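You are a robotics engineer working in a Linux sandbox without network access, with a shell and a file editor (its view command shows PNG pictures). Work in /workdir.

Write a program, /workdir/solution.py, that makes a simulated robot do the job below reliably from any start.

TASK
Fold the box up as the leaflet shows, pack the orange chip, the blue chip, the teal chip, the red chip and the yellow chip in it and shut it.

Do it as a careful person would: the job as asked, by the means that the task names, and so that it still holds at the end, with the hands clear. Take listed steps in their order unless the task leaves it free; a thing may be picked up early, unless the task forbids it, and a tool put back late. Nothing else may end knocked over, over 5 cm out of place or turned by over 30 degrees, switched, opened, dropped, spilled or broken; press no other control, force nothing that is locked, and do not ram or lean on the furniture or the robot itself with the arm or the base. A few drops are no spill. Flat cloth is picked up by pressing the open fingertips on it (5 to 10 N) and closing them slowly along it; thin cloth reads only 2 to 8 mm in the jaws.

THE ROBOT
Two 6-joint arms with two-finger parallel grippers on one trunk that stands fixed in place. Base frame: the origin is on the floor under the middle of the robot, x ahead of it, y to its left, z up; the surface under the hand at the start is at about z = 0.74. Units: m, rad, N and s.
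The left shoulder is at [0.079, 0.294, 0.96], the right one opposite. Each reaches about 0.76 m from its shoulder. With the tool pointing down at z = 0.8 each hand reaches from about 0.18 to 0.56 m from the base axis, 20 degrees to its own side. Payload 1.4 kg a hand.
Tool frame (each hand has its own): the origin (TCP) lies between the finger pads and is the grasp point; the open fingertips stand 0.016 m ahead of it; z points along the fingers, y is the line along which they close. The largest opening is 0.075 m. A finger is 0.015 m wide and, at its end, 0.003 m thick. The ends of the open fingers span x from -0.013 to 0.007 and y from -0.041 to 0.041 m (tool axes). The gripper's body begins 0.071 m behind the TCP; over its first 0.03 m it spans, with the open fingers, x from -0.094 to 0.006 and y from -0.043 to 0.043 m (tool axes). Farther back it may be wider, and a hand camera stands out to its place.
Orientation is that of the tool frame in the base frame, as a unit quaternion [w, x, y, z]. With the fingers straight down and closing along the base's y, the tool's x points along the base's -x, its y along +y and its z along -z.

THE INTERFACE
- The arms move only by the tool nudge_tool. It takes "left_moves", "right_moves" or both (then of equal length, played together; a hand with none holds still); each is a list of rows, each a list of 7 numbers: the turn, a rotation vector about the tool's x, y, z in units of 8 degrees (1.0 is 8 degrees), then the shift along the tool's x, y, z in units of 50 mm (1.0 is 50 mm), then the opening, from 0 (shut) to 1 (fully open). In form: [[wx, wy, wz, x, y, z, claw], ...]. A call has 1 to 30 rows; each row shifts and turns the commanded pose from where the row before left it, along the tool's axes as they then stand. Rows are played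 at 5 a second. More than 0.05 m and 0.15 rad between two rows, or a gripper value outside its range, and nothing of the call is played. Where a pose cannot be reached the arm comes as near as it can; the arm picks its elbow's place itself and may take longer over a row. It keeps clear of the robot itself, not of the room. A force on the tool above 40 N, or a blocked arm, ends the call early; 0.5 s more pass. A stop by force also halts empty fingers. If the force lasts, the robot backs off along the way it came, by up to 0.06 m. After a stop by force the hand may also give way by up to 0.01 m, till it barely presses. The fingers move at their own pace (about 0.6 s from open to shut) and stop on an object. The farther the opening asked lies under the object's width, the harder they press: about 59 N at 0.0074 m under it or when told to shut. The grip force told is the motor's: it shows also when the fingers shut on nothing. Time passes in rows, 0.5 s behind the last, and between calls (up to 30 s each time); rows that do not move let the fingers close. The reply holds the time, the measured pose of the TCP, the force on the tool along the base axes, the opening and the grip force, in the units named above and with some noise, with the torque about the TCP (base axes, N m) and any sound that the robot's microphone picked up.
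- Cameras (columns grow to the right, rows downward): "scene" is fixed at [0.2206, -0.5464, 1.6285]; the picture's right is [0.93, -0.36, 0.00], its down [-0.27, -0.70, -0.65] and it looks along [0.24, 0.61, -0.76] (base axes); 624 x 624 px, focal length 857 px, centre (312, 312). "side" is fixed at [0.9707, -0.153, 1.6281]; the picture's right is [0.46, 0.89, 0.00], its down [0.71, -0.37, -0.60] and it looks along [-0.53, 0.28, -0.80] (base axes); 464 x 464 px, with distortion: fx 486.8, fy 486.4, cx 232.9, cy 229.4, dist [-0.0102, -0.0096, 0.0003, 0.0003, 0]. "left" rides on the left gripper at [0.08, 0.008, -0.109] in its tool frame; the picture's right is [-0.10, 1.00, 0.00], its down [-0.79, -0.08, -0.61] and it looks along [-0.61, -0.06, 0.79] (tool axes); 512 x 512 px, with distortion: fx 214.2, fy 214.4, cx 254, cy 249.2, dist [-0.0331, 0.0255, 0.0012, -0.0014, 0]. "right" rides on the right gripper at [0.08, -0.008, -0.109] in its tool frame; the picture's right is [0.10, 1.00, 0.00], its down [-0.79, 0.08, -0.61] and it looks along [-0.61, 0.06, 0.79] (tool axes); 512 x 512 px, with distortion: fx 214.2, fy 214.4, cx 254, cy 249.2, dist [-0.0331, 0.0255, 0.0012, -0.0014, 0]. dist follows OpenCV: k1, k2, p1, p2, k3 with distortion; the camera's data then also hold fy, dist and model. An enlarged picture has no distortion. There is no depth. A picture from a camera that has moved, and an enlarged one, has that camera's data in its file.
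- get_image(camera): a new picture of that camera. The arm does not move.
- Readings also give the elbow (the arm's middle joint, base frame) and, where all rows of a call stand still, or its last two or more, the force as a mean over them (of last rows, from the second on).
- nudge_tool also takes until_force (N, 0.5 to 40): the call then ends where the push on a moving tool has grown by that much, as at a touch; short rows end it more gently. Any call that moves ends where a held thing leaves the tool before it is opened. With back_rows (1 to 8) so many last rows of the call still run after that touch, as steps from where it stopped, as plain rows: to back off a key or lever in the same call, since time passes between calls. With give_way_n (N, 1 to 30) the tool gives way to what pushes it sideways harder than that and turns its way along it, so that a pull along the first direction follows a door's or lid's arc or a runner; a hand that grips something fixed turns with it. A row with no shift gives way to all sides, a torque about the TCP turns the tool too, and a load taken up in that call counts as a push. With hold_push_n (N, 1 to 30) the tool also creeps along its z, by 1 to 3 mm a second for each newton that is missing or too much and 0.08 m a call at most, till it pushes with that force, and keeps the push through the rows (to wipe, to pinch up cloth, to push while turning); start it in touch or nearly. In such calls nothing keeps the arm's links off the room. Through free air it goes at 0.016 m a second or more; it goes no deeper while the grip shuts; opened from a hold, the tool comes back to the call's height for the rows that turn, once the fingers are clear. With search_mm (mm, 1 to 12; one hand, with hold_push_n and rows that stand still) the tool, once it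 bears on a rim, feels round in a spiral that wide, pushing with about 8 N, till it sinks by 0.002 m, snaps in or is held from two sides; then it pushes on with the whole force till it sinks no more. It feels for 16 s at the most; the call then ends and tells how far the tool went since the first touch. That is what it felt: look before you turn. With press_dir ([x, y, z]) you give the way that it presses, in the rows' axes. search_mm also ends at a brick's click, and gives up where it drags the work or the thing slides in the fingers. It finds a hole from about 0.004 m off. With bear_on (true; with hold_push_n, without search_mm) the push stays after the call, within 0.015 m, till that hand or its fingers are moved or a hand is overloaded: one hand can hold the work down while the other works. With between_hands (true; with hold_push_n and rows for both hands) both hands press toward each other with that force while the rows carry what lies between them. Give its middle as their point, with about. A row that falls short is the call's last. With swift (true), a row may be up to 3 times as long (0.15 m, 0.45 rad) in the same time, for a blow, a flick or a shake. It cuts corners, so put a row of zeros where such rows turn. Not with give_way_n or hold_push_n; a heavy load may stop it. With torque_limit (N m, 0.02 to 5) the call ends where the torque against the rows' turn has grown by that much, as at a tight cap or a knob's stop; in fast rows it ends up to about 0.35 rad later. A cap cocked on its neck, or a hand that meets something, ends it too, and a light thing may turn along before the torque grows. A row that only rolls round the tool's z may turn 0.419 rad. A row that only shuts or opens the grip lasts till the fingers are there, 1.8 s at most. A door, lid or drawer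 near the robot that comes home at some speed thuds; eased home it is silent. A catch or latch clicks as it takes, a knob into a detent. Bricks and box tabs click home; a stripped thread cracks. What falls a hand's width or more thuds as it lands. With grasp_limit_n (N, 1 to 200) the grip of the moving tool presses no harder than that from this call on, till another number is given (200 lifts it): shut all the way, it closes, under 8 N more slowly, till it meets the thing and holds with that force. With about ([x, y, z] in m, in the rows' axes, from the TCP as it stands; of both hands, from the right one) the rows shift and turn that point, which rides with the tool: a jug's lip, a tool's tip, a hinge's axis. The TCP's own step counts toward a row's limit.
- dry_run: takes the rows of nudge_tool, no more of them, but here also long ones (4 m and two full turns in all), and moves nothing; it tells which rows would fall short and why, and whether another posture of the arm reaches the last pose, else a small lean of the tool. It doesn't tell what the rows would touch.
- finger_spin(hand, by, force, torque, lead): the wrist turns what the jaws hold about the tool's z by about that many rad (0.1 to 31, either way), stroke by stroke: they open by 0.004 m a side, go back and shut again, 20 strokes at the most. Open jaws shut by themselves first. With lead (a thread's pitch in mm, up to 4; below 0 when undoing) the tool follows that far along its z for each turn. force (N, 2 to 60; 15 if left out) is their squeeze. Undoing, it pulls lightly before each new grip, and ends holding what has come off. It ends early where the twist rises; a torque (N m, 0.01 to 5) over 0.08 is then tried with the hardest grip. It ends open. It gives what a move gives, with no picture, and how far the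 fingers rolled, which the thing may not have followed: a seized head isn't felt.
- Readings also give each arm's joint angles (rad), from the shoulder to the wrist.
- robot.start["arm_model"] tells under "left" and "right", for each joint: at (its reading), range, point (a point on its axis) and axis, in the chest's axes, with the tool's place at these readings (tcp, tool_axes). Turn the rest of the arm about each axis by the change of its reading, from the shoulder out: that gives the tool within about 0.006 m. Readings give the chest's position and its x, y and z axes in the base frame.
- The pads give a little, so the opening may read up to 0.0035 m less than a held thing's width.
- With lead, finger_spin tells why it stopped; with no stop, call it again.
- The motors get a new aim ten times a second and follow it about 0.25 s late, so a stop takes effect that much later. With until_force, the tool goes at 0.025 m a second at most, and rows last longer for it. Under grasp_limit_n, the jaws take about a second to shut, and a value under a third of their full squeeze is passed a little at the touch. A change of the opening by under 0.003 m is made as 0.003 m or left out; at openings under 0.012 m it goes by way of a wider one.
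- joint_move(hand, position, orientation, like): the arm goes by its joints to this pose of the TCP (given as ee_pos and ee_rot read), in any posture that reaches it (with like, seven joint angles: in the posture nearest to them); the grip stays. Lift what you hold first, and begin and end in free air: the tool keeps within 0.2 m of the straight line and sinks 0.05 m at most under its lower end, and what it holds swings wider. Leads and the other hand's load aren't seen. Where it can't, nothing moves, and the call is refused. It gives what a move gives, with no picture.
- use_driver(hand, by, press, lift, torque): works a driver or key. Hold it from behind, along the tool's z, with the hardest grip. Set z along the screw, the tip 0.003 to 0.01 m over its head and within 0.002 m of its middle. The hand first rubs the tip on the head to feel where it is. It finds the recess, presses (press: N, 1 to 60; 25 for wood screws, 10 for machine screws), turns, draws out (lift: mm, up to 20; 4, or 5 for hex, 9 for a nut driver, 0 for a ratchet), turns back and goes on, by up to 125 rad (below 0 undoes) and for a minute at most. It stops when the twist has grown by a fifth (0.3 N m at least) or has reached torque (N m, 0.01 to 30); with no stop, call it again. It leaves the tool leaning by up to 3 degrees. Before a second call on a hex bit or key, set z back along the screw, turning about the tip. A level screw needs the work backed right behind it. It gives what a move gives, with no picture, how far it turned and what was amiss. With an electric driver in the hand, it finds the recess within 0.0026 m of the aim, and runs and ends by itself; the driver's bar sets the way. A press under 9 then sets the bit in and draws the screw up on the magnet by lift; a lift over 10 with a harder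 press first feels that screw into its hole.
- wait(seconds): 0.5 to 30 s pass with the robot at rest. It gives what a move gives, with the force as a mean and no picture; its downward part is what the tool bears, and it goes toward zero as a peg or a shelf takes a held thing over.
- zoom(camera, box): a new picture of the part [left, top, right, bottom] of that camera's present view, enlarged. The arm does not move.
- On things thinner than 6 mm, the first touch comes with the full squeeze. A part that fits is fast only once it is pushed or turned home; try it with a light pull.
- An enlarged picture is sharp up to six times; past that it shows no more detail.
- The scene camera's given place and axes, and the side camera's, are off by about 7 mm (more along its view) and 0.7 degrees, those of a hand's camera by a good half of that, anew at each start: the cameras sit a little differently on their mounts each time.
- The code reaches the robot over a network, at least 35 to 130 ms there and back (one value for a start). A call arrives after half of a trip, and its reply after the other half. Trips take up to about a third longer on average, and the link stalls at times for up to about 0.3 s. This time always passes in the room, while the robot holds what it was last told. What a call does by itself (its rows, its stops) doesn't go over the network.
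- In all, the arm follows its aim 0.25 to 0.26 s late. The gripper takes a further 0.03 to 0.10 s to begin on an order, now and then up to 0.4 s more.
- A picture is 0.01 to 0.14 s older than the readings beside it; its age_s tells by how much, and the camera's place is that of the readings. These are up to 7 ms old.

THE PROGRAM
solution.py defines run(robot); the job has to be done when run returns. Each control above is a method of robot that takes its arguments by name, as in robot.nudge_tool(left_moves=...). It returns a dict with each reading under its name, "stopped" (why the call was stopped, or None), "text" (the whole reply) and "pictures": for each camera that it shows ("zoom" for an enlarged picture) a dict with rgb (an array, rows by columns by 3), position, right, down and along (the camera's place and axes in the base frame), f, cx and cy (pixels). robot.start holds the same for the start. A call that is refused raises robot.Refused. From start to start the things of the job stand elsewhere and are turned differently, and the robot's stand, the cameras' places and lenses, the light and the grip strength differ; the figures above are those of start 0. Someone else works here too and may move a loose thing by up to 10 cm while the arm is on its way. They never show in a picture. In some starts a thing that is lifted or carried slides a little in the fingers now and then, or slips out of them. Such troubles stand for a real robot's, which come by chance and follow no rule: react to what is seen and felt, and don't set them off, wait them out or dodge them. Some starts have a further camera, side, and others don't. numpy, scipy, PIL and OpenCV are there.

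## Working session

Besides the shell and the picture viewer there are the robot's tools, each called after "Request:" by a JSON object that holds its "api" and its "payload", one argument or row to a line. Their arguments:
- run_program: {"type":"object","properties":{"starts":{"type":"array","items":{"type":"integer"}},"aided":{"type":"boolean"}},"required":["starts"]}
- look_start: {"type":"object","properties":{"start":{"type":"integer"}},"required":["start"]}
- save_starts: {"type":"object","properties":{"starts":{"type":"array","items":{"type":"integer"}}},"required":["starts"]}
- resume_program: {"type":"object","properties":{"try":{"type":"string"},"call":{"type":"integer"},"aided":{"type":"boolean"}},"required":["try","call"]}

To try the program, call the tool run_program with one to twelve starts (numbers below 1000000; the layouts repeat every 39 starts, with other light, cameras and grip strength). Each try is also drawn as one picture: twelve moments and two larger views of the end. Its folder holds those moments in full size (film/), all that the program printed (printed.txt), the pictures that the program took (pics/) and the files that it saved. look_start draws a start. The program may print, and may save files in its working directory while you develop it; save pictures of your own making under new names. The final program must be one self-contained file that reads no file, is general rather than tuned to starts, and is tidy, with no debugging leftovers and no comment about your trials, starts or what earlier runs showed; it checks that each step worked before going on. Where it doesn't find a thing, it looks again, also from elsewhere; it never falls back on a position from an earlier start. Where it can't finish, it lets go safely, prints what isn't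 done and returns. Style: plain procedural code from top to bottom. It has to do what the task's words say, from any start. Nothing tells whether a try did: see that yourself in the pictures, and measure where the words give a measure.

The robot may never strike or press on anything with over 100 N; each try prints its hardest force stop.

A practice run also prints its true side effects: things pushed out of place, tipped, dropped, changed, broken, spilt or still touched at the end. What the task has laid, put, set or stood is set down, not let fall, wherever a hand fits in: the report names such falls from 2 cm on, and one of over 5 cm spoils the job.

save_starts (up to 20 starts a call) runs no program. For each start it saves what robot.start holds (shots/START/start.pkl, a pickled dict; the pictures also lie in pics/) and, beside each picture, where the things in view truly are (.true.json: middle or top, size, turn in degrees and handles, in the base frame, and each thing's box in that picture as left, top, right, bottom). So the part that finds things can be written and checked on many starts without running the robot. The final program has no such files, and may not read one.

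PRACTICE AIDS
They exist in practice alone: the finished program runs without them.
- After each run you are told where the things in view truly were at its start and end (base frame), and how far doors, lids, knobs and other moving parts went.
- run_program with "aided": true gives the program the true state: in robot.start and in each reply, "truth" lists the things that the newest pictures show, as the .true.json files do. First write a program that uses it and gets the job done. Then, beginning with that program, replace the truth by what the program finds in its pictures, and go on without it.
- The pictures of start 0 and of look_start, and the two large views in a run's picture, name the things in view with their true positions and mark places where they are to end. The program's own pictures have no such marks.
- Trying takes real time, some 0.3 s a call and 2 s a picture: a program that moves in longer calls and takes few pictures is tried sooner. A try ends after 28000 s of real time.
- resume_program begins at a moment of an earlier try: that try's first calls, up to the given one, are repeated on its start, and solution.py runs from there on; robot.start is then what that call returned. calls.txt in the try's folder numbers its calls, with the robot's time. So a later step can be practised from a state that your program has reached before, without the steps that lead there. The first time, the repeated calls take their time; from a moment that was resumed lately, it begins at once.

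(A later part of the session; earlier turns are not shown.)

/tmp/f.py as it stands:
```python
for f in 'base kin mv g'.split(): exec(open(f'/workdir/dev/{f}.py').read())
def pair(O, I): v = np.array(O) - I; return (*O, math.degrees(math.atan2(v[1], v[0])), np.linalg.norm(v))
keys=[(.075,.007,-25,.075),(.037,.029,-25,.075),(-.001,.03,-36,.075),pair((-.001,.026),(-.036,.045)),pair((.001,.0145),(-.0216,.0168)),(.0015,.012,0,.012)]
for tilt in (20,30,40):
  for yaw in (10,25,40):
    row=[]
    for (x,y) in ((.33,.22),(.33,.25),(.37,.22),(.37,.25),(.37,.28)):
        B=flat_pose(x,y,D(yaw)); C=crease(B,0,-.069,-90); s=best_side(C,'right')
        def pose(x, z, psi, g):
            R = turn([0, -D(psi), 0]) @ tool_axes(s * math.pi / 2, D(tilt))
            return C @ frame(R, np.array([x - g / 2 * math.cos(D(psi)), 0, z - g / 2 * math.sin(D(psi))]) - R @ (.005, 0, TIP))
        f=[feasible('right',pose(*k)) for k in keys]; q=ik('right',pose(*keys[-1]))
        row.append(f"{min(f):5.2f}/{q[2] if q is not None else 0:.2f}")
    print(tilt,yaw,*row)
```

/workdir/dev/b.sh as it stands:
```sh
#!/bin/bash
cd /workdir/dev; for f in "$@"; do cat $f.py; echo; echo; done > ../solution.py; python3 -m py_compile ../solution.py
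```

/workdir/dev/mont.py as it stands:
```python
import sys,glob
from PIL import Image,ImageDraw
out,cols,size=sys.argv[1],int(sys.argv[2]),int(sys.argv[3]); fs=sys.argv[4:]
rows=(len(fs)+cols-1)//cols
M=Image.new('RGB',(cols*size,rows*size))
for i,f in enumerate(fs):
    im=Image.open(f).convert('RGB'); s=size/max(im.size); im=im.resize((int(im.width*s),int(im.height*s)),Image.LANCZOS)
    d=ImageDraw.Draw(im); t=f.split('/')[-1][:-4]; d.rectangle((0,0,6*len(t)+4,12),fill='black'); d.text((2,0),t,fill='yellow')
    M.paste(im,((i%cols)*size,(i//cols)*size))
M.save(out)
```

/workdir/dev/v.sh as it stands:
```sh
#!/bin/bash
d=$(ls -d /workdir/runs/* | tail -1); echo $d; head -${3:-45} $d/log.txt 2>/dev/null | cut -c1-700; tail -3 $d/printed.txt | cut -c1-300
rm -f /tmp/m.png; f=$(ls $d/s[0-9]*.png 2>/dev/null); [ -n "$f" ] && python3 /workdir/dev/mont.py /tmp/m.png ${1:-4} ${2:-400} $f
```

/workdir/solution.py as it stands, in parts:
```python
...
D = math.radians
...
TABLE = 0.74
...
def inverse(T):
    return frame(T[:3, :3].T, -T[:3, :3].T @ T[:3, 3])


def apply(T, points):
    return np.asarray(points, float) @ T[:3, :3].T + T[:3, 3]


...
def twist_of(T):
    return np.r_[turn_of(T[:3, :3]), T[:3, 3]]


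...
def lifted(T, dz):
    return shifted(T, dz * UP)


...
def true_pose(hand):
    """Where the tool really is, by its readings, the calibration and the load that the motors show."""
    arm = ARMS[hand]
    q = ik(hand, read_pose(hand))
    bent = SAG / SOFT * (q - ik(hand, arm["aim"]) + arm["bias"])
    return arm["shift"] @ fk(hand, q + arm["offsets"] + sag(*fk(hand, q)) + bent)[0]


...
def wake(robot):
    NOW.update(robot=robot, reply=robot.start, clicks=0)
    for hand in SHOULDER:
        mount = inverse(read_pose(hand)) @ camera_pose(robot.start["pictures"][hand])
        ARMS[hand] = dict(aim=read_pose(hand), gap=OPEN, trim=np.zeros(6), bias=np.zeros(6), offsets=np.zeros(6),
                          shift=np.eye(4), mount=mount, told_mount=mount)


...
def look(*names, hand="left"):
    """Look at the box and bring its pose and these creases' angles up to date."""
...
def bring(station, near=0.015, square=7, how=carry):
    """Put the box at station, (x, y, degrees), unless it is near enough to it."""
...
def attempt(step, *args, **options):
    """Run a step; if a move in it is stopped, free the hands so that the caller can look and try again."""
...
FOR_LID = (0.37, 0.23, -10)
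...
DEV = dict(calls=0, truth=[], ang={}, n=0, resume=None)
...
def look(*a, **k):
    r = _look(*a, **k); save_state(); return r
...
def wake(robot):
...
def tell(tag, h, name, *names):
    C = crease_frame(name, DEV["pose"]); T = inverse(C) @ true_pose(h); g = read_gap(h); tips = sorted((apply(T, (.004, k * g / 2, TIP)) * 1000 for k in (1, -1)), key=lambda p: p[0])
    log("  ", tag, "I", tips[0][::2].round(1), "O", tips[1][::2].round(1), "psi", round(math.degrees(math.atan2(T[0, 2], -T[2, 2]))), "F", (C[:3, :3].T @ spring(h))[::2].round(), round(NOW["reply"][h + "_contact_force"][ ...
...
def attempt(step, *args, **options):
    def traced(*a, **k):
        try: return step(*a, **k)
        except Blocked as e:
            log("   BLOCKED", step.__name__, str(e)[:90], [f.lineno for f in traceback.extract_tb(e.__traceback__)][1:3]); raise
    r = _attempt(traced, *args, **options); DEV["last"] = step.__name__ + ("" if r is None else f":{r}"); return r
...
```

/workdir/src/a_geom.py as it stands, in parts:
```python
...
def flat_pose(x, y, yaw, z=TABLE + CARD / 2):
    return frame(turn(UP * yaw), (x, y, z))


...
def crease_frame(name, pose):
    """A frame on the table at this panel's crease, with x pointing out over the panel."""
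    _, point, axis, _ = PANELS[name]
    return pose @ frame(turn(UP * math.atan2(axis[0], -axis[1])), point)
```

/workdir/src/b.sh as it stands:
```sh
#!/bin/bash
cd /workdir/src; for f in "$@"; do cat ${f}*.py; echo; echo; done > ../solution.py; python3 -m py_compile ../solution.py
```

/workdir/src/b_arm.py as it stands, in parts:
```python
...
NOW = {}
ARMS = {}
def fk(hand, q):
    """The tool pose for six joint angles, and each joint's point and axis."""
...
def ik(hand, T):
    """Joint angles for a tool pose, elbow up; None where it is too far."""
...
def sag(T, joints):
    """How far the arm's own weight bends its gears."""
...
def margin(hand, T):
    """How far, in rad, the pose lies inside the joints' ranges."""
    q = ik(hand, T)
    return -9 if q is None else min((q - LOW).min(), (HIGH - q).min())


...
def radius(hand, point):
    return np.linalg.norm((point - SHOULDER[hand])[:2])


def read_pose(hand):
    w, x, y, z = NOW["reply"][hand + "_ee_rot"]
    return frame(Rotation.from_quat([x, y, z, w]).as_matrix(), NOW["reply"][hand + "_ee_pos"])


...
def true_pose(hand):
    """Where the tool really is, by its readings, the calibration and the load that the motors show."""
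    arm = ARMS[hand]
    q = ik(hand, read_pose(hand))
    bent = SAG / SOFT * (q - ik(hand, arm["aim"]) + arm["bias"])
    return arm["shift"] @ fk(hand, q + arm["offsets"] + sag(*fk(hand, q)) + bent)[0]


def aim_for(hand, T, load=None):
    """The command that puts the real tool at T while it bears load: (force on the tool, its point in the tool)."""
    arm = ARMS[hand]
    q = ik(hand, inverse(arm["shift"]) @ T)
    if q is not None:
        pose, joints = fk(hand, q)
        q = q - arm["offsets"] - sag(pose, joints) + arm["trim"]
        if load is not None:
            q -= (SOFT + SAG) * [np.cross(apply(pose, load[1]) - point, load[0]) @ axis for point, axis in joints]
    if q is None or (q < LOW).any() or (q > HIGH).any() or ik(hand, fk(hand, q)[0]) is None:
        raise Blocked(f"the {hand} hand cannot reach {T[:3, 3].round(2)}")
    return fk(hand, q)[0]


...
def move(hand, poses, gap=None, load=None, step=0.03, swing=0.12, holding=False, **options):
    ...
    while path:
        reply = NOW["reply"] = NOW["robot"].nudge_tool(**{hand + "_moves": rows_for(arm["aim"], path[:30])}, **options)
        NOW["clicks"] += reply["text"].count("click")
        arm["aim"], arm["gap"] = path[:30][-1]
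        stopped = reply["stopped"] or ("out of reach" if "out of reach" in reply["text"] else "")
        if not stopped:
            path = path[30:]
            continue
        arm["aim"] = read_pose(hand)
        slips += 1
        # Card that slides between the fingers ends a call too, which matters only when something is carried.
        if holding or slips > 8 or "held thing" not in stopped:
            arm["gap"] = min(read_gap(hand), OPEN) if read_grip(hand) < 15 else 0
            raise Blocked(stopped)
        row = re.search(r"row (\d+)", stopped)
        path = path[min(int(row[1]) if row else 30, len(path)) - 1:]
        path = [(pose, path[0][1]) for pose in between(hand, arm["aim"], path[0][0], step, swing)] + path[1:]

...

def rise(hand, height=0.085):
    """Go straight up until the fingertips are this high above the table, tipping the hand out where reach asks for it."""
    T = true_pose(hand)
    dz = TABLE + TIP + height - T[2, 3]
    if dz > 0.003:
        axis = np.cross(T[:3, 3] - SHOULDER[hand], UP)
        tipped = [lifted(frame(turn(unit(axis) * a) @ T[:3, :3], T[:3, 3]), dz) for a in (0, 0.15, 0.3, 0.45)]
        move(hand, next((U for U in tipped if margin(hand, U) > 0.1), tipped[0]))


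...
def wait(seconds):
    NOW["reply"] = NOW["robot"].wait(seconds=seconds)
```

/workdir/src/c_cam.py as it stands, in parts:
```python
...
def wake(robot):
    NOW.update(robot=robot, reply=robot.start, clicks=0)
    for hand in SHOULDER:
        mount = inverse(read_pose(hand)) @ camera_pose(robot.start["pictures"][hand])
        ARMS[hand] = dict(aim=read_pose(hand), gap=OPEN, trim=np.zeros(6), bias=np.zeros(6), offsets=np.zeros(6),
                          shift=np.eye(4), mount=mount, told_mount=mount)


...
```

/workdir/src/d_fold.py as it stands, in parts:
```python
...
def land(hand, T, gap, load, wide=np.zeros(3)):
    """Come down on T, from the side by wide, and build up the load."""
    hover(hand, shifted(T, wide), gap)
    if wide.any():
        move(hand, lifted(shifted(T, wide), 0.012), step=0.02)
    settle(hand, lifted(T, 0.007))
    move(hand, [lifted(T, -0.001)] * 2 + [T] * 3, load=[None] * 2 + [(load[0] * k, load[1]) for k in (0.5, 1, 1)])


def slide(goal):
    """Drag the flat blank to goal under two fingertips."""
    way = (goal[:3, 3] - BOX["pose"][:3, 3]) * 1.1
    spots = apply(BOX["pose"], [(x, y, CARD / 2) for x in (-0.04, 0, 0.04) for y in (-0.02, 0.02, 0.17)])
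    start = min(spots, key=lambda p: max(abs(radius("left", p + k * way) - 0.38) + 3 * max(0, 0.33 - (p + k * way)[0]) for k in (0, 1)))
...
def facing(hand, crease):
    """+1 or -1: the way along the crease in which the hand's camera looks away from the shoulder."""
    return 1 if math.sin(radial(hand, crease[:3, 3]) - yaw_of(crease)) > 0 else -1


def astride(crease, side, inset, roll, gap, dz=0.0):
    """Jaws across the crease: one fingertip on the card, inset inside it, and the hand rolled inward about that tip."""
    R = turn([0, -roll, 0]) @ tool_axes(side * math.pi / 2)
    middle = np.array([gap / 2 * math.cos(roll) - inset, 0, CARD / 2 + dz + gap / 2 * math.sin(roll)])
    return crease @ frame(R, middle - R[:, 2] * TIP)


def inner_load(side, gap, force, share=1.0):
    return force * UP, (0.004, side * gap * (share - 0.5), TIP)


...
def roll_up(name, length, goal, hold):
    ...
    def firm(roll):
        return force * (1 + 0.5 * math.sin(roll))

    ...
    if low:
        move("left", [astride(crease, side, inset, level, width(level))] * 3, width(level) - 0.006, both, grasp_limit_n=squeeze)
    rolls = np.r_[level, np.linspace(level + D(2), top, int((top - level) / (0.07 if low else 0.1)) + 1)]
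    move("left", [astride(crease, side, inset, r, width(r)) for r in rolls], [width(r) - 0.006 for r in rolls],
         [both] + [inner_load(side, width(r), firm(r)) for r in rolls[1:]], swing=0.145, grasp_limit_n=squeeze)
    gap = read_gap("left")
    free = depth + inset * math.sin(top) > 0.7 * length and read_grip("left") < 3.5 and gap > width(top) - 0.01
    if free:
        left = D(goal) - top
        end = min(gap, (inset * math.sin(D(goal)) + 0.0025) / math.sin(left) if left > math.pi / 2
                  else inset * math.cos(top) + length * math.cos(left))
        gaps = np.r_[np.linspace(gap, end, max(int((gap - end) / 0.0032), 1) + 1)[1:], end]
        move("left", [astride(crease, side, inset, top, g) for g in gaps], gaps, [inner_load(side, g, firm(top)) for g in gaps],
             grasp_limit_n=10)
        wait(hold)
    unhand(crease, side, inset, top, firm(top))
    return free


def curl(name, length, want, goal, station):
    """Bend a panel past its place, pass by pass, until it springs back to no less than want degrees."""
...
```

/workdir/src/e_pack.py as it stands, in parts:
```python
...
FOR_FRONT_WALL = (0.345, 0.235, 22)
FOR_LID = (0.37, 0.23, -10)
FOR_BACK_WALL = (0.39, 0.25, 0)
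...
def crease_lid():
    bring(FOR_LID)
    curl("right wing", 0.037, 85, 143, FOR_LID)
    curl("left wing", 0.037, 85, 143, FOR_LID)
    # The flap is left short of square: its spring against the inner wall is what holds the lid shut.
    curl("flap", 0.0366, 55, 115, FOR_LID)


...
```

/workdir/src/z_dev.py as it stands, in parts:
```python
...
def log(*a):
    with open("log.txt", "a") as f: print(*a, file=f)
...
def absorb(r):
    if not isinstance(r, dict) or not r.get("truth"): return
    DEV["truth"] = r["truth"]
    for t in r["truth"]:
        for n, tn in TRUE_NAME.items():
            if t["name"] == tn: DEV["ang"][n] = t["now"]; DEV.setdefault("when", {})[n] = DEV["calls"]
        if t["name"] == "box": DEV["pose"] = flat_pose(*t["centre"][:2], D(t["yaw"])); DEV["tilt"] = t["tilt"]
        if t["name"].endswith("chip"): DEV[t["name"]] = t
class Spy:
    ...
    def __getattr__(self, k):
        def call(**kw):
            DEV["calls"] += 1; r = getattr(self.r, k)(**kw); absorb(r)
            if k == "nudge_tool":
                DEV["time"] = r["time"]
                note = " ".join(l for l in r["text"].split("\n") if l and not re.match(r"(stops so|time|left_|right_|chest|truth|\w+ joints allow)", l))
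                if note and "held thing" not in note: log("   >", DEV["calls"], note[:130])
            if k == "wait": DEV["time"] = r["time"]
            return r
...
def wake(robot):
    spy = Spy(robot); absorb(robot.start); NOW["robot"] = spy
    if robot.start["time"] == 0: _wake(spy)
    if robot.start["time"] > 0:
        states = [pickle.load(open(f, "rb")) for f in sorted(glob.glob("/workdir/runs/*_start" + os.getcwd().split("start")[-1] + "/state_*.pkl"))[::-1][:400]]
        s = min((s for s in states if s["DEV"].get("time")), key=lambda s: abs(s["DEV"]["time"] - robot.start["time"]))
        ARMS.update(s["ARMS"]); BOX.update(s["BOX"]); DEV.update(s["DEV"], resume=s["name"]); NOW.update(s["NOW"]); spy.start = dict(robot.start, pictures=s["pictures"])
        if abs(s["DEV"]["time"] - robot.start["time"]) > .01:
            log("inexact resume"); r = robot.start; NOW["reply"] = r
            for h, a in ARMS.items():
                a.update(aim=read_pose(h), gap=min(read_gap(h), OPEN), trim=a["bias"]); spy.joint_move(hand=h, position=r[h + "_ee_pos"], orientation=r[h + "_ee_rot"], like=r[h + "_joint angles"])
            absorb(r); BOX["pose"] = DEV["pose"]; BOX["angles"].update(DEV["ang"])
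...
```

```bash
cd /workdir/src; cat > x1.py <<'EOF'
_move = move
def move(hand, *a, **k):
    try: return _move(hand, *a, **k)
    finally:
        if DEV.get("watch") and true_pose(hand)[2, 3] < TABLE + .06: tell(f"L{sys._getframe(1).f_lineno}", hand, DEV["watch"], "lid", "back wall")
def run(robot):
    wake(robot); DEV["step"] = DEV["resume"]
    bring(FOR_LID); look("right wing", "lid", "back wall")
    for name in ("right wing", "right wing", "left wing", "left wing"):
        DEV["watch"] = name
        attempt(roll_up, name, 0.037, 135, 3)
        DEV["watch"] = None
        look(name)
EOF
./b.sh a_ b_ c_cam d_ e_ y_truth z_ x1; grep -n "def roll_up" ../solution.py
```

```text
628:def roll_up(name, length, goal, hold):
```

Request:
{"api": "resume_program", "payload": {
  "try": "079_start12",
  "call": 469,
  "aided": true
}}

```text
start 12: the program ran to its end; ended at 939 s after 58 calls; force stops 1, the hardest at 40 N; side effects: none; picture: runs/082_start12/film.png
truly, at the start (base frame, m): box middle [0.392, 0.09, 0.741], turned 3.0 degrees; orange chip middle [0.257, -0.189, 0.757], turned -89.0 degrees; box inside top [0.392, 0.092, 0.743], turned 3.0 degrees; blue chip middle [0.297, -0.281, 0.757], turned -94.0 degrees; teal chip middle [0.345, -0.193, 0.757], turned -92.0 degrees; red chip middle [0.385, -0.284, 0.757], turned -88.0 degrees; yellow chip middle [0.433, -0.196, 0.757], turned -95.0 degrees; chip board middle [0.343, -0.238, 0.744], turned -92.0 degrees; box left front ear middle [0.278, -0.011, 0.741], turned to -0.0 degrees (shut 90.0, open 0.0); box left side middle [0.273, 0.083, 0.741], turned to 0.0 degrees (shut 90.0, open 0.0); box front wall middle [0.397, -0.002, 0.741], turned to -0.0 degrees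 (shut 90.0, open 0.0); box wall top middle [0.398, -0.028, 0.741], turned to -0.0 degrees (shut 90.0, open 0.0); box inner wall middle [0.4, -0.053, 0.741], turned to 0.0 degrees (shut 90.0, open 0.0); box left back ear middle [0.268, 0.174, 0.741], turned to 0.0 degrees (shut 90.0, open 0.0); yellow cloth middle [0.461, -0.409, 0.757], its own corners [[0.449, -0.427, 0.754], [0.337, -0.405, 0.749], [0.501, -0.349, 0.741], [0.576, -0.455, 0.741]], 28% lying open; box back wall middle [0.386, 0.182, 0.741], turned to -0.0 degrees (shut 90.0, open 0.0)
truly, at the end (base frame, m): box middle [0.362, 0.232, 0.742], turned -8.0 degrees; orange chip middle [0.257, -0.189, 0.757], turned -89.0 degrees; box inside top [0.362, 0.234, 0.743], turned -8.0 degrees; blue chip middle [0.297, -0.281, 0.757], turned -94.0 degrees; teal chip middle [0.345, -0.193, 0.757], turned -92.0 degrees; red chip middle [0.385, -0.284, 0.757], turned -88.0 degrees; yellow chip middle [0.433, -0.196, 0.757], turned -95.0 degrees; box left back ear middle [0.299, 0.308, 0.765], turned to 86.9 degrees (shut 90.0, open 0.0); box back wall middle [0.374, 0.323, 0.742], turned to -0.1 degrees (shut 90.0, open 0.0); box right back ear middle [0.442, 0.291, 0.765], turned to 83.0 degrees (shut 90.0, open 0.0); box lid middle [0.385, 0.409, 0.741], turned to 0.1 degrees (shut 90.0, open 0.0); box left lid wing middle [0.28, 0.426, 0.75], turned to 31.9 degrees (shut 90.0, open 0.0); box left side middle [0.266, 0.245, 0.764], turned to 88.7 degrees (shut 90.0, open 0.0); box wall top middle [0.353, 0.167, 0.787], turned to 81.1 degrees (shut 90.0, open 0.0); box right side middle [0.458, 0.22, 0.764], turned to 88.7 degrees (shut 90.0, open 0.0); box right lid wing middle [0.493, 0.398, 0.744], turned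 to 8.3 degrees (shut 90.0, open 0.0)
truly, parts that move: box left front ear turns from 90 (shut) to 0 (open) degrees: -0 at the start, -4.9 to 143.7 on the way, 89.6 at the end; box left side turns from 90 (shut) to 0 (open) degrees: 0 at the start, 0 to 136.8 on the way, 88.7 at the end; box front wall turns from 90 (shut) to 0 (open) degrees: -0 at the start, -0.2 to 90.7 on the way, 89.4 at the end; box wall top turns from 90 (shut) to 0 (open) degrees: -0 at the start, -0 to 118.6 on the way, 81.1 at the end; box inner wall turns from 90 (shut) to 0 (open) degrees: 0 at the start, -1.2 to 110 on the way, 97.9 at the end; box left back ear turns from 90 (shut) to 0 (open) degrees: 0 at the start, -4.9 to 147.2 on the way, 86.9 at the end; box back wall turns from 90 (shut) to 0 (open) degrees: -0 at the start, -0.7 to 0.7 on the way, -0.1 at the end; box lid flap turns from 90 (shut) to 0 (open) degrees: 0 at the start, 0 to 0.5 on the way, 0.5 at the end
```

```bash
cd /workdir; dev/v.sh 4 400 70
```

```text
/workdir/runs/082_start12
inexact resume
481 carry [] at [0.369 0.23 ] -10  
484  ['right wing 0', 'lid 0', 'back wall -0'] at [0.369 0.23 ] -10  fw=89 wt=81 iw=98 rs=89 rfe=90 rbe=83 ls=89 lfe=90 lbe=87
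   L329 I [-17.5   7.8] O [44.3  5. ] psi -3 F [ 0. -0.] 2 G 0 g61.9 0.5 0.0 -0.0 
   L530 I [-17.4  -1.2] O [44.3 -4.1] psi -3 F [ 1. 12.] 20 G 0 g61.7 0.5 0.0 -0.0 
   L643 I [-11.4  -1.6] O [39.9 -4. ] psi -3 F [ 1. 12.] 21 G 8 g51.4 1.1 0.2 -0.2 
   L656 I [-11.8  -1.6] O [39.5 -3.9] psi -3 F [ 1. 12.] 21 G 8 g51.4 1.1 0.2 -0.2 
   L658 I [-11.   -0.7] O [27.8 16. ] psi 23 F [ 1. 12.] 26 G 0 g42.2 3.6 0.1 -0.2 
495 roll_up:False ['right wing 4'] at [0.371 0.23 ] -9  
   L528 I [-20.   14.9] O [54.9 11.3] psi -3 F [0. 0.] 1 G 0 g75.0 3.6 0.1 -0.1 
   L329 I [-28.8   2.7] O [46.  -1.4] psi -3 F [ 1. -7.] -1 G 0 g75.0 3.6 0.1 -0.1 
   L530 I [-31.8  -1.1] O [43.1 -4. ] psi -2 F [1. 9.] 16 G 0 g75.0 3.6 0.1 -0.1 
   L643 I [-23.8  -1.2] O [38.6 -3.2] psi -2 F [1. 9.] 14 G 8 g62.4 7.5 0.3 -0.3 
   L656 I [-23.3  -1.1] O [39. -3.] psi -2 F [1. 9.] 15 G 7 g62.4 7.5 0.3 -0.3 
   L658 I [-20.2   1.6] O [16.9 28.4] psi 36 F [7. 6.] 15 G 0 g45.8 8.3 0.6 -0.7 
506 roll_up:False ['right wing 8'] at [0.369 0.231] -8  
   L329 I [-15.9   8.6] O [45.9  6.1] psi -2 F [1. 3.] 2 G 0 g61.9 0.6 0.3 -0.4 
   L530 I [-14.7  -0.4] O [47.2 -2.8] psi -2 F [-0. 13.] 23 G 0 g61.9 0.6 0.3 -0.4 
   L643 I [-15.1  -0.4] O [35.1 -2.6] psi -2 F [-1. 11.] 22 G 0 g50.2 0.7 0.2 -0.3 
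   L656 I [-13.6  -0.3] O [32.5 -2.6] psi -3 F [-1. 11.] 21 G 7 g46.2 0.5 0.2 -0.2 
   L658 I [-10.9   0.9] O [28.8 18.3] psi 24 F [-0. 16.] 20 G 8 g43.3 34.0 0.2 -0.2 
516 roll_up:False ['left wing 11'] at [0.365 0.232] -8 moved [-4.  0.]  
   L528 I [-16.9  11.7] O [57.9  9.7] psi -1 F [ 0. -1.] 1 G 0 g74.8 11.1 0.1 -0.2 
   L329 I [-29.4   6.7] O [45.3  3.7] psi -2 F [-1. -4.] 2 G 0 g74.8 11.1 0.1 -0.2 
   L530 I [-27.5  -0.3] O [47.3 -2.7] psi -2 F [-1. 10.] 18 G 0 g74.8 11.1 0.1 -0.2 
   L643 I [-25.4  -0.4] O [36.  -2.8] psi -2 F [-1.  9.] 20 G 3 g61.5 11.1 0.1 -0.2 
   L656 I [-27.4  -0.5] O [31.1 -2.7] psi -2 F [-1.  9.] 17 G 6 g58.6 10.8 0.1 -0.2 
   L658 I [-17.5   2.4] O [17.9 28.7] psi 37 F [ 2. 13.] 15 G 2 g44.1 69.8 0.1 -0.1 
527 roll_up:False ['left wing 32'] at [0.362 0.232] -8  
```

```bash
cd /workdir/src; python3 - <<'EOF'
import re
def sub(f, a, b, n=1):
    s = open(f).read(); assert s.count(a) >= 1, (f, a); open(f, "w").write(s.replace(a, b))
sub("b_arm.py", '''    return arm["shift"] @ fk(hand, q + arm["offsets"] + sag(*fk(hand, q)) + bent)[0]''',
 '''    return lifted(arm["shift"] @ fk(hand, q + arm["offsets"] + sag(*fk(hand, q)) + bent)[0], arm["level"])''')
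sub("b_arm.py", '''    q = ik(hand, inverse(arm["shift"]) @ T)
    if q is not None:''', '''    q = ik(hand, inverse(arm["shift"]) @ lifted(T, -arm["level"]))
    if q is not None:''')
sub("c_cam.py", "shift=np.eye(4), mount=mount", "shift=np.eye(4), level=0.0, mount=mount")
sub("d_fold.py", '''    """Come down on T, from the side by wide, and build up the load."""''', '''    """Come down on T, from the side by wide, and build up the load; the touch tells how far off the hand's height was."""''')
sub("d_fold.py", '''    move(hand, [lifted(T, -0.001)] * 2 + [T] * 3, load=[None] * 2 + [(load[0] * k, load[1]) for k in (0.5, 1, 1)])
''', '''    move(hand, [lifted(T, -0.001)] * 2 + [T] * 3, load=[None] * 2 + [(load[0] * k, load[1]) for k in (0.5, 1, 1)])
    for _ in range(2):
        error = (apply(T, load[1]) - apply(true_pose(hand), load[1]))[2] - 0.0008
        if abs(error) > 0.0005:
            ARMS[hand]["level"] = np.clip(ARMS[hand]["level"] + error, -0.007, 0.007)
            move(hand, [T] * 2, load=load)
''')
sub("d_fold.py", '''        left = D(goal) - top
        end = min(gap, (inset * math.sin(D(goal)) + 0.0025) / math.sin(left) if left > math.pi / 2
                  else inset * math.cos(top) + length * math.cos(left))
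        gaps = np.r_[np.linspace(gap, end, max(int((gap - end) / 0.0032), 1) + 1)[1:], end]
        move("left", [astride(crease, side, inset, top, g) for g in gaps], gaps, [inner_load(side, g, firm(top)) for g in gaps],
             grasp_limit_n=10)
        wait(hold)
''', '''        # Past upright the hand rolls on, so that the outer fingertip keeps a long lever on the panel.
        angles = np.radians(np.linspace(50, goal, 40))
        rolls = np.maximum(top, np.interp(angles, (D(90), D(130)), (0, D(38))))
        widths = np.where(angles - rolls > math.pi / 2, (inset * np.sin(angles) + 0.0025) / np.sin(angles - rolls),
                          inset * np.cos(rolls) + length * np.cos(angles - rolls) + 0.0025)
        end = min(gap, widths[-1])
        gaps = np.r_[np.linspace(gap, end, max(int((gap - end) / 0.0032), 1) + 1)[1:], end]
        rolls = np.interp(gaps, widths[::-1], rolls[::-1])
        move("left", [astride(crease, side, inset, r, g) for r, g in zip(rolls, gaps)], gaps,
             [inner_load(side, g, firm(r)) for r, g in zip(rolls, gaps)], grasp_limit_n=12)
        top = rolls[-1]
        wait(hold)
''')
sub("e_pack.py", '''FOR_LID = (0.37, 0.23, -10)''', '''FOR_LEFT_WING = (0.45, 0.25, -5)''')
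sub("e_pack.py", '''    bring(FOR_LID)
    curl("right wing", 0.037, 85, 143, FOR_LID)
    curl("left wing", 0.037, 85, 143, FOR_LID)
''', '''    curl("right wing", 0.037, 85, 143, FOR_FRONT_WALL)
    curl("left wing", 0.037, 85, 143, FOR_LEFT_WING)
''')
sub("e_pack.py", '''115, FOR_LID)''', '''115, FOR_BACK_WALL)''')
sub("z_dev.py", '''        if abs(s["DEV"]["time"] - robot.start["time"]) > .01:''', '''        for a in ARMS.values(): a.setdefault("level", 0.0)
        log("resume dt", robot.start["time"] - s["DEV"]["time"])
        if abs(s["DEV"]["time"] - robot.start["time"]) > 1.5:''')
EOF
cat > x1.py <<'EOF'
_move = move
def move(hand, *a, **k):
    try: return _move(hand, *a, **k)
    finally:
        f = sys._getframe(1)
        if DEV.get("watch") and f.f_code.co_name == "roll_up": tell(f"L{f.f_lineno} lv{ARMS[hand]['level']*1000:.1f}", hand, DEV["watch"])
_roll_up = roll_up
def roll_up(name, *a):
    DEV["watch"] = name
    return _roll_up(name, *a)
STOP_AT = "raise the back wall"
EOF
./b.sh a_ b_ c_cam d_ e_ y_truth z_ x1; grep -n "def roll_up" ../solution.py; grep -n "^46[0-9]\|^47[0-9]" ../runs/079_start12/calls.txt | cut -c1-100 | head -14
```

```text
633:def roll_up(name, length, goal, hold):
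1182:def roll_up(name, *a):
460:460 822.0 s nudge_tool
461:461 824.8 s nudge_tool
462:462 826.0 s nudge_tool
463:463 827.3 s nudge_tool
464:464 828.5 s nudge_tool
465:465 830.0 s nudge_tool
466:466 831.2 s nudge_tool
467:467 831.3 s dry_run
468:468 833.6 s nudge_tool
469:469 833.7 s zoom
470:470 836.2 s nudge_tool
471:471 837.2 s nudge_tool
472:472 838.4 s nudge_tool
473:473 841.9 s nudge_tool
```

Request:
{"api": "resume_program", "payload": {
  "try": "079_start12",
  "call": 469,
  "aided": true
}}

```text
start 12: the program ran to its end; ended at 1090 s after 121 calls; force stops 2, the hardest at 40 N; side effects: sample box lid is still touched; picture: runs/083_start12/film.png
truly, at the start (base frame, m): box middle [0.392, 0.09, 0.741], turned 3.0 degrees; orange chip middle [0.257, -0.189, 0.757], turned -89.0 degrees; box inside top [0.392, 0.092, 0.743], turned 3.0 degrees; blue chip middle [0.297, -0.281, 0.757], turned -94.0 degrees; teal chip middle [0.345, -0.193, 0.757], turned -92.0 degrees; red chip middle [0.385, -0.284, 0.757], turned -88.0 degrees; yellow chip middle [0.433, -0.196, 0.757], turned -95.0 degrees; chip board middle [0.343, -0.238, 0.744], turned -92.0 degrees; box left front ear middle [0.278, -0.011, 0.741], turned to -0.0 degrees (shut 90.0, open 0.0); box left side middle [0.273, 0.083, 0.741], turned to 0.0 degrees (shut 90.0, open 0.0); box front wall middle [0.397, -0.002, 0.741], turned to -0.0 degrees (shut 90.0, open 0.0); box wall top middle [0.398, -0.028, 0.741], turned to -0.0 degrees (shut 90.0, open 0.0); box inner wall middle [0.4, -0.053, 0.741], turned to 0.0 degrees (shut 90.0, open 0.0); box left back ear middle [0.268, 0.174, 0.741], turned to 0.0 degrees (shut 90.0, open 0.0); yellow cloth middle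 [0.461, -0.409, 0.757], its own corners [[0.449, -0.427, 0.754], [0.337, -0.405, 0.749], [0.501, -0.349, 0.741], [0.576, -0.455, 0.741]], 28% lying open; box back wall middle [0.386, 0.182, 0.741], turned to -0.0 degrees (shut 90.0, open 0.0)
truly, at the end (base frame, m): box middle [0.438, 0.246, 0.742], turned -5.0 degrees; orange chip middle [0.257, -0.189, 0.757], turned -89.0 degrees; box inside top [0.439, 0.248, 0.743], turned -5.0 degrees; blue chip middle [0.297, -0.281, 0.757], turned -94.0 degrees; teal chip middle [0.345, -0.193, 0.757], turned -92.0 degrees; red chip middle [0.385, -0.284, 0.757], turned -88.0 degrees; yellow chip middle [0.433, -0.196, 0.757], turned -95.0 degrees; box left lid wing middle [0.352, 0.436, 0.754], turned to 47.5 degrees (shut 90.0, open 0.0); box lid middle [0.455, 0.423, 0.741], turned to 0.0 degrees (shut 90.0, open 0.0); box left back ear middle [0.373, 0.319, 0.764], turned to 86.8 degrees (shut 90.0, open 0.0); box lid flap middle [0.463, 0.505, 0.742], turned to 0.7 degrees (shut 90.0, open 0.0); box back wall middle [0.447, 0.337, 0.742], turned to -0.0 degrees (shut 90.0, open 0.0); box right lid wing middle [0.547, 0.418, 0.758], turned to 87.9 degrees (shut 90.0, open 0.0); box left side middle [0.342, 0.255, 0.764], turned to 88.7 degrees (shut 90.0, open 0.0); box right back ear middle [0.516, 0.308, 0.765], turned to 82.9 degrees (shut 90.0, open 0.0); chip board middle [0.343, -0.238, 0.744], turned -92.0 degrees
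truly, parts that move: box left front ear turns from 90 (shut) to 0 (open) degrees: -0 at the start, -0 to 89.6 on the way, 89.6 at the end; box left side turns from 90 (shut) to 0 (open) degrees: 0 at the start, 0 to 88.7 on the way, 88.7 at the end; box front wall turns from 90 (shut) to 0 (open) degrees: -0 at the start, -0 to 89.4 on the way, 89.4 at the end; box wall top turns from 90 (shut) to 0 (open) degrees: -0 at the start, -0 to 81.3 on the way, 81.3 at the end; box inner wall turns from 90 (shut) to 0 (open) degrees: 0 at the start, 0 to 97.9 on the way, 97.7 at the end; box left back ear turns from 90 (shut) to 0 (open) degrees: 0 at the start, 0 to 87 on the way, 86.8 at the end; box back wall turns from 90 (shut) to 0 (open) degrees: -0 at the start, -0.5 to 0.1 on the way, -0 at the end; box right side turns from 90 (shut) to 0 (open) degrees: 88.7 at the start, 88.7 to 88.7 on the way, 88.7 at the end
Stopped: out of reach. Not done: crease the wings and the flap, raise the back wall, put the box ready, pack the orange chip, pack the blue chip, pack the teal chip, pack the red chip, pack the yellow chip, shut the lid.
```

```bash
cd /workdir; dev/v.sh 4 400 90
```

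```text
/workdir/runs/083_start12
resume dt 0.10000000000002274
== crease the wings and the flap @call 469 t=833.6
   L648 lv0.0 I [-7.7  0.2] O [43.5 -1.2] psi -2 F [ 3. -4.] 10 G 6 g51.2 1.9 
   L661 lv0.0 I [-7.5  0.5] O [43.7 -0.9] psi -2 F [ 3. -4.] 10 G 5 g51.2 1.8 
   L663 lv0.0 I [-3.7  2.7] O [34.7 21.1] psi 26 F [ 21. -26.] 9 G 0 g42.6 10.2 
479 roll_up:False ['right wing 10'] at [0.356 0.214] 22  
   > 484 stopped in row 3 (left hand): the force on the tool passed its limit at 40 N (the readings are from after the stop); the commanded
   L648 lv0.0 I [-24.4  -1.2] O [38.4 -3.2] psi -2 F [-1. -3.] 8 G 7 g62.8 13.1 
   BLOCKED roll_up stopped in row 3 (left hand): the force on the tool passed its limit at 40 N (the readings [1184, 648]
490 roll_up ['right wing 12'] at [0.355 0.213] 22  
   L648 lv1.1 I [-23.6   0.8] O [40.2 -1.4] psi -2 F [-1.  8.] 17 G 4 g63.8 12.2 
   L663 lv1.1 I [-12.    3.2] O [23.8 29. ] psi 36 F [-7. 24.] 7 G 1 g44.1 63.4 
   L676 lv1.1 I [5.4 4.5] O [30.7 26.2] psi 40 F [-12.  34.] 13 G 13 g33.4 52.3 
503 roll_up:True ['right wing 32'] at [0.343 0.201] 26 moved [-16.  -7.]  
513 carry [] at [0.341 0.229] 23 moved [-6. -4.]  
   L648 lv1.1 I [-29.1   0.4] O [34.1 -1. ] psi -1 F [-0.  9.] 19 G 9 g63.2 34.9 
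   L663 lv1.1 I [-29.2   3.4] O [ 0.6 28.7] psi 40 F [-1. 18.] 16 G 0 g39.1 107.5 
   L676 lv1.1 I [-26.5   4.4] O [-9.8 19.1] psi 41 F [-1. 20.] 12 G 0 g22.3 133.8 
525 roll_up:True ['right wing 76'] at [0.342 0.23 ] 23  
   L648 lv1.1 I [-42.    0.9] O [ 7.8 -1. ] psi -2 F [-1. 12.] 16 G 0 g49.8 83.3 
   L663 lv1.1 I [-40.9   2. ] O [ 7.6 20.5] psi 21 F [-3. 19.] 27 G 0 g51.9 99.3 
   L676 lv1.1 I [-39.9   3.7] O [-20.3  19.5] psi 39 F [-7. 28.] 21 G 0 g25.2 148.5 
537 roll_up:True ['right wing 85'] at [0.346 0.231] 23 moved [ 4. -1.]  
   L648 lv1.1 I [-44.3   1.2] O [ 4.8 -0.5] psi -2 F [-0. 12.] 16 G 11 g49.1 92.3 
   L663 lv1.1 I [-40.6   2.2] O [10.4 22.3] psi 21 F [-0. 14.] 22 G 0 g54.8 97.3 
   L676 lv1.1 I [-43.5   4. ] O [-23.3  20.4] psi 39 F [-4. 25.] 21 G 0 g26.0 147.9 
549 roll_up:True ['right wing 88'] at [0.347 0.232] 22  
559 carry [] at [0.446 0.25 ] -5 moved [-4. -0.]  
   L648 lv1.1 I [-18.2   0.7] O [32.5 -1.4] psi -2 F [-0. 14.] 21 G 3 g50.8 0.6 
   L661 lv1.1 I [-18.1   0.7] O [30.1 -1.6] psi -3 F [ 0. 15.] 21 G 8 g48.3 0.6 
   L663 lv1.1 I [-14.3   1.6] O [26.1 19.8] psi 24 F [-1. 17.] 24 G 9 g44.3 35.7 
569 roll_up:False ['left wing 12'] at [0.443 0.25 ] -4  
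   L648 lv1.1 I [-26.1   0.3] O [35.8 -2.1] psi -2 F [-0. 14.] 22 G 4 g61.9 11.9 
   L661 lv1.1 I [-26.4   1. ] O [32.3 -1.3] psi -2 F [ 0. 15.] 18 G 14 g58.8 12.0 
   L663 lv1.1 I [-21.8   3.6] O [14.4 30.4] psi 36 F [ 0. 17.] 23 G 6 g45.1 74.3 
580 roll_up:False ['left wing 35'] at [0.437 0.25 ] -3 moved [-6. -0.]  
   L648 lv1.1 I [-28.7   0.9] O [31.8 -1.4] psi -2 F [ 0. 15.] 21 G 0 g60.5 34.7 
   > 586 stopped in row 9 (left hand): the force on the tool passed its limit at 40 N (the readings are from after the stop); the commanded
   L663 lv1.1 I [-20.    1.8] O [11.1 26.5] psi 38 F [-1.  0.] 4 G 1 g39.7 78.3 
   BLOCKED roll_up stopped in row 9 (left hand): the force on the tool passed its limit at 40 N (the readings [1184, 663]
   > 587 left hand out of reach, approached as far as the arm can: row 1 (row 1: joint 4 at its end (1 is at the shoulder); short by 0.023 
e 0.17)
  File "solution.py", line 432, in view_from_above
    rise(hand)
    ~~~~^^^^^^
  File "solution.py", line 349, in rise
    move(hand, next((U for U in tipped if margin(hand, U) > 0.1), tipped[0]))
    ~~~~^^^^^^^^^^^^^^^^^^^^^^^^^^^^^^^^^^^^^^^^^^^^^^^^^^^^^^^^^^^^^^^^^^^^^
  File "solution.py", line 1177, in move
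    try: return _move(hand, *a, **k)
                ~~~~~^^^^^^^^^^^^^^^
  File "solution.py", line 306, in move
    raise Blocked(stopped)
<run_path>.Blocked: out of reach

   > 590 left hand out of reach, approached as far as the arm can: row 1 (row 1: joint 4 at its end (1 is at the shoulder); short by 0.021 
   BLOCKED park out of reach [359, 349]
Stopped: out of reach. Not done: crease the wings and the flap, raise the back wall, put the box ready, pack the orange chip, pack the blue chip, pack the teal chip, pack the red chip, pack the yellow chip, shut the lid.
```

```bash
cd /workdir/runs; ls 083_start12; grep -v "nudge_tool$\|zoom$\|dry_run$\|wait$" 083_start12/calls.txt | head -20 | cut -c1-400; grep -h ">" 079_start12/log.txt | cut -c1-200 | head; python3 - <<'EOF'
import pickle,numpy as np,glob
for f in sorted(glob.glob('079_start*/state_*.pkl')):
    s=pickle.load(open(f,'rb')); print(f[4:], s['name'][:14], *[np.degrees(s['ARMS'][h]['bias']).round(1) for h in ('left','right')])
EOF
```

```text
calls.txt
film
film.png
log.txt
pics
printed.txt
solution.py
state_0469.pkl
state_0479.pkl
state_0490.pkl
state_0503.pkl
state_0513.pkl
state_0525.pkl
state_0537.pkl
state_0549.pkl
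state_0559.pkl
state_0569.pkl
state_0580.pkl
views
2 1.7 s get_image
   > 198 stopped in row 3 (left hand): the force on the tool passed its limit at 40 N (the readings are from after the stop); the commanded
   > 463 heard: click, click
<run_path>.Stuck: the left wing does not stay folded
start12/state_0000.pkl find the blank [0. 0. 0. 0. 0. 0.] [0. 0. 0. 0. 0. 0.]
start12/state_0096.pkl fold the sides [0. 0. 0. 0. 0. 0.] [0. 0. 0. 0. 0. 0.]
start12/state_0216.pkl fold the ears [ 0.1  0.1  0.3 -0.9 -0.4  0.6] [0. 0. 0. 0. 0. 0.]
start12/state_0338.pkl crease the wal [-0.  -0.1  0.2 -0.8  0.  -0.2] [0. 0. 0. 0. 0. 0.]
start12/state_0393.pkl fold the front [-0.1 -0.5  0.5 -0.9  0.4 -0.2] [0. 0. 0. 0. 0. 0.]
start12/state_0469.pkl crease the win [ 0.5  0.4  0.2 -0.9  0.6  0.5] [ 0.   0.   0.1 -0.2  0.2 -0.1]
start35/state_0000.pkl find the blank [0. 0. 0. 0. 0. 0.] [0. 0. 0. 0. 0. 0.]
start35/state_0096.pkl fold the sides [0. 0. 0. 0. 0. 0.] [0. 0. 0. 0. 0. 0.]
start35/state_0246.pkl fold the ears [ 0.2 -0.1 -0.3 -0.2 -0.2  0.6] [0. 0. 0. 0. 0. 0.]
start35/state_0370.pkl crease the wal [ 0.1  0.2  0.1 -0.7  0.3 -0.3] [0. 0. 0. 0. 0. 0.]
start35/state_0449.pkl fold the front [-0.1 -0.7  0.2 -0.4 -0.2 -0.6] [0. 0. 0. 0. 0. 0.]
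start4/state_0000.pkl find the blank [0. 0. 0. 0. 0. 0.] [0. 0. 0. 0. 0. 0.]
start4/state_0096.pkl fold the sides [0. 0. 0. 0. 0. 0.] [0. 0. 0. 0. 0. 0.]
start4/state_0225.pkl fold the ears [-0.  -0.  -0.  -1.  -0.5  0.1] [0. 0. 0. 0. 0. 0.]
start4/state_0349.pkl crease the wal [ 0.  -0.4  0.4 -1.2 -0.  -0.5] [0. 0. 0. 0. 0. 0.]
start4/state_0404.pkl fold the front [ 0.1 -0.8  0.3 -1.1  0.4 -0.5] [0. 0. 0. 0. 0. 0.]
start9/state_0000.pkl find the blank [0. 0. 0. 0. 0. 0.] [0. 0. 0. 0. 0. 0.]
start9/state_0096.pkl fold the sides [0. 0. 0. 0. 0. 0.] [0. 0. 0. 0. 0. 0.]
start9/state_0207.pkl fold the ears [ 0.3  0.3 -0.  -0.6 -0.2  0.5] [0. 0. 0. 0. 0. 0.]
start9/state_0331.pkl crease the wal [-0.1  0.6 -0.2 -0.8  0.  -0.3] [0. 0. 0. 0. 0. 0.]
start9/state_0418.pkl fold the front [ 0.1 -0.5 -0.2 -0.2 -0.3 -0.6] [0. 0. 0. 0. 0. 0.]
start9/state_0492.pkl crease the win [ 0.5  0.2 -0.2 -0.   0.1 -0.1] [-0.   0.2 -0.3 -0.1  0.1 -0.2]
start9/state_0818.pkl raise the back [ 0.5 -0.2 -0.1  0.8  1.7  0.3] [-0.   0.2 -0.3 -0.1  0.1 -0.2]
start9/state_0840.pkl put the box re [ 0.6  0.8 -0.4  0.9  1.7  0.2] [-0.   0.2 -0.3 -0.1  0.1 -0.2]
start9/state_0854.pkl pack the orang [ 0.7  1.  -0.5  0.9  1.7  0.4] [-0.   0.2 -0.3 -0.1  0.1 -0.2]
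start9/state_0878.pkl pack the blue  [ 0.7  1.  -0.5  0.9  1.7  0.4] [ 0.   0.2 -0.1 -0.6  0.2  0.2]
start9/state_0956.pkl pack the teal  [ 0.7  1.  -0.5  0.9  1.7  0.4] [-0.   0.4 -0.2 -0.5  0.3  0.3]
start9/state_0985.pkl pack the red c [ 0.7  1.  -0.5  0.9  1.7  0.4] [-0.   0.2 -0.  -0.6  0.1  0.3]
start9/state_1006.pkl pack the yello [ 0.7  1.  -0.5  0.9  1.7  0.4] [-0.   0.4 -0.4 -0.5  0.1  0.3]
start9/state_1027.pkl shut the lid [ 0.7  1.  -0.5  0.9  1.7  0.4] [ 0.1  0.6 -0.5 -0.5  0.3  0.3]
```

```bash
cd /workdir/runs; grep -rhoE "stopped[^\n]{0,400}" --include=*.txt . | sed -E 's/[0-9]+/N/g' | sort | uniq -c | sort -rn | awk '{print length($0), $0}' | sort -rn | head -8 | cut -c1-520; grep -rhoE "out of reach, appr[^\n]{0,400}" --include=*.txt . | awk '{print length($0), $0}' | sort -rn | head -2 | cut -c1-520
```

```text
72       2 stopped', 'text', 'time', 'left_ee_pos', 'left_ee_rot', 'left_co
46       8 stopped', 'text', 'N.N times; it has a
31       1 stopped', 'text', 'take
20       1 stopped': No
18       8 stopped"])
17     120 stopped i
16       1 stopped)
45 out of reach, approached as far as the arm ca
45 out of reach, approached as far as the arm ca
```

```bash
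cd /workdir; cat > /tmp/st.py <<'EOF'
exec(open('/workdir/src/a_geom.py').read()); exec(open('/workdir/src/b_arm.py').read()); exec(open('/workdir/src/d_fold.py').read())
ARMS["left"]=dict(shift=np.eye(4),level=0,offsets=np.zeros(6),trim=np.zeros(6))
def room(name,st,inset=.03):
    pose=flat_pose(st[0],st[1],D(st[2])); c=crease_frame(name,pose); s=facing("left",c); out=[]
    for roll,dz,gap,F in ((0,.085,.075,0),(D(40),0,.04,18),(D(20),.008,.075,0),(0,0,.06,14)):
        try: out.append(margin("left",aim_for("left",astride(c,s,inset,roll,gap,dz),inner_load(s,gap,F))))
        except Blocked: out.append(-1)
    box=apply(pose,[(x,y,0) for x in(-.1,.1) for y in(-.07,.07)])
    return min(out),radius("left",c[:3,3]),box[:,1].min(),apply(c,(.045,0,0))[0]
for n,st in (("right side",(0.375,0.4,-45)),("left side",(0.375,0.4,-45)),("wall top",(0.4,0.28,22)),("right wing",(0.345,0.235,22)),("left wing",(0.45,0.25,-5)),("left wing",(0.37,0.23,-10)),("flap",(0.39,0.25,0))): print(n,st,np.round(room(n,st),2))
for yaw in range(-60,41,10):
    best=[]
    for x in np.arange(.34,.5,.01):
        for y in np.arange(.18,.4,.01):
            m,r,ylow,xo=room("left wing",(x,y,yaw))
            if ylow>.125 and xo>.305: best.append((round(m,2),round(x,2),round(y,2),round(r,2)))
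    print(yaw,max(best) if best else None)
EOF
python3 /tmp/st.py
```

```text
right side (0.375, 0.4, -45) [0.52 0.38 0.28 0.48]
left side (0.375, 0.4, -45) [0.66 0.3  0.28 0.27]
wall top (0.4, 0.28, 22) [0.47 0.4  0.18 0.46]
right wing (0.345, 0.235, 22) [0.2  0.33 0.13 0.4 ]
left wing (0.45, 0.25, -5) [-1.    0.35  0.17  0.33]
left wing (0.37, 0.23, -10) [0.32 0.29 0.14 0.27]
flap (0.39, 0.25, 0) [0.52 0.38 0.18 0.39]
-60 (np.float64(0.17), np.float64(0.34), np.float64(0.32), np.float64(0.44))
-50 (np.float64(0.18), np.float64(0.34), np.float64(0.3), np.float64(0.41))
-40 (np.float64(0.23), np.float64(0.34), np.float64(0.27), np.float64(0.37))
-30 (np.float64(0.29), np.float64(0.34), np.float64(0.25), np.float64(0.34))
-20 (np.float64(0.23), np.float64(0.37), np.float64(0.23), np.float64(0.32))
-10 (np.float64(0.16), np.float64(0.41), np.float64(0.22), np.float64(0.32))
0 (np.float64(0.12), np.float64(0.45), np.float64(0.2), np.float64(0.31))
10 (np.float64(0.12), np.float64(0.48), np.float64(0.22), np.float64(0.31))
20 None
30 None
40 None
```

```bash
cd /workdir/src; cat > /tmp/sub.py <<'EOF'
def sub(f, a, b):
    f = "/workdir/src/" + f; s = open(f).read(); assert s.count(a) >= 1, (f, a); open(f, "w").write(s.replace(a, b))
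EOF
python3 - <<'EOF'
exec(open('/tmp/sub.py').read())
sub("e_pack.py", "FOR_LEFT_WING = (0.45, 0.25, -5)", "FOR_LEFT_WING = (0.35, 0.245, -28)")
sub("b_arm.py", '''        arm["aim"] = read_pose(hand)
        slips += 1''', '''        arm["aim"], arm["unsure"] = read_pose(hand), True
        slips += 1''')
sub("b_arm.py", '''        move(hand, next((U for U in tipped if margin(hand, U) > 0.1), tipped[0]))
''', '''        move(hand, next((U for U in tipped if margin(hand, U) > 0.1), tipped[0]))
    if ARMS[hand]["unsure"]:
        restate(hand)
''')
sub("b_arm.py", '''def rise(hand''', '''def restate(hand):
    """Rows are relative, and a stop leaves their origin unsure; a joint move in free air fixes it again."""
    T = read_pose(hand)
    x, y, z, w = map(float, Rotation.from_matrix(T[:3, :3]).as_quat())
    NOW["reply"] = NOW["robot"].joint_move(hand=hand, position=T[:3, 3].tolist(), orientation=[w, x, y, z],
                                           like=NOW["reply"][hand + "_joint angles"])
    ARMS[hand].update(aim=T, unsure=False)


def rise(hand''')
sub("c_cam.py", "level=0.0, mount=mount", "level=0.0, unsure=False, mount=mount")
sub("z_dev.py", '''a.setdefault("level", 0.0)''', '''a.setdefault("level", 0.0); a.setdefault("unsure", True)''')
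sub("z_dev.py", '''                if note and "held thing" not in note: log("   >", DEV["calls"], note[:130])''', '''                if note: log("   >", DEV["calls"], note[:DEV.get("long", 100)])''')
sub("z_dev.py", '''            DEV["calls"] += 1; r = getattr(self.r, k)(**kw); absorb(r)''', '''            DEV["calls"] += 1; r = getattr(self.r, k)(**kw); absorb(r)
            if k == "joint_move": log("   sync", DEV["calls"], kw["hand"], "was off", (twist_of(inverse(ARMS[kw["hand"]]["aim"]) @ read_pose(kw["hand"])) * [57, 57, 57, 1e3, 1e3, 1e3]).round(1), r["stopped"] or ""); DEV["time"] = r["time"]''')
EOF
cat >> x1.py <<'EOF'
_curl = curl
def curl(*a):
    DEV["long"] = 600; rise("left"); return _curl(*a)
EOF
./b.sh a_ b_ c_cam d_ e_ y_truth z_ x1; grep -n "def roll_up" ../solution.py
```

```text
644:def roll_up(name, length, goal, hold):
1194:def roll_up(name, *a):
```

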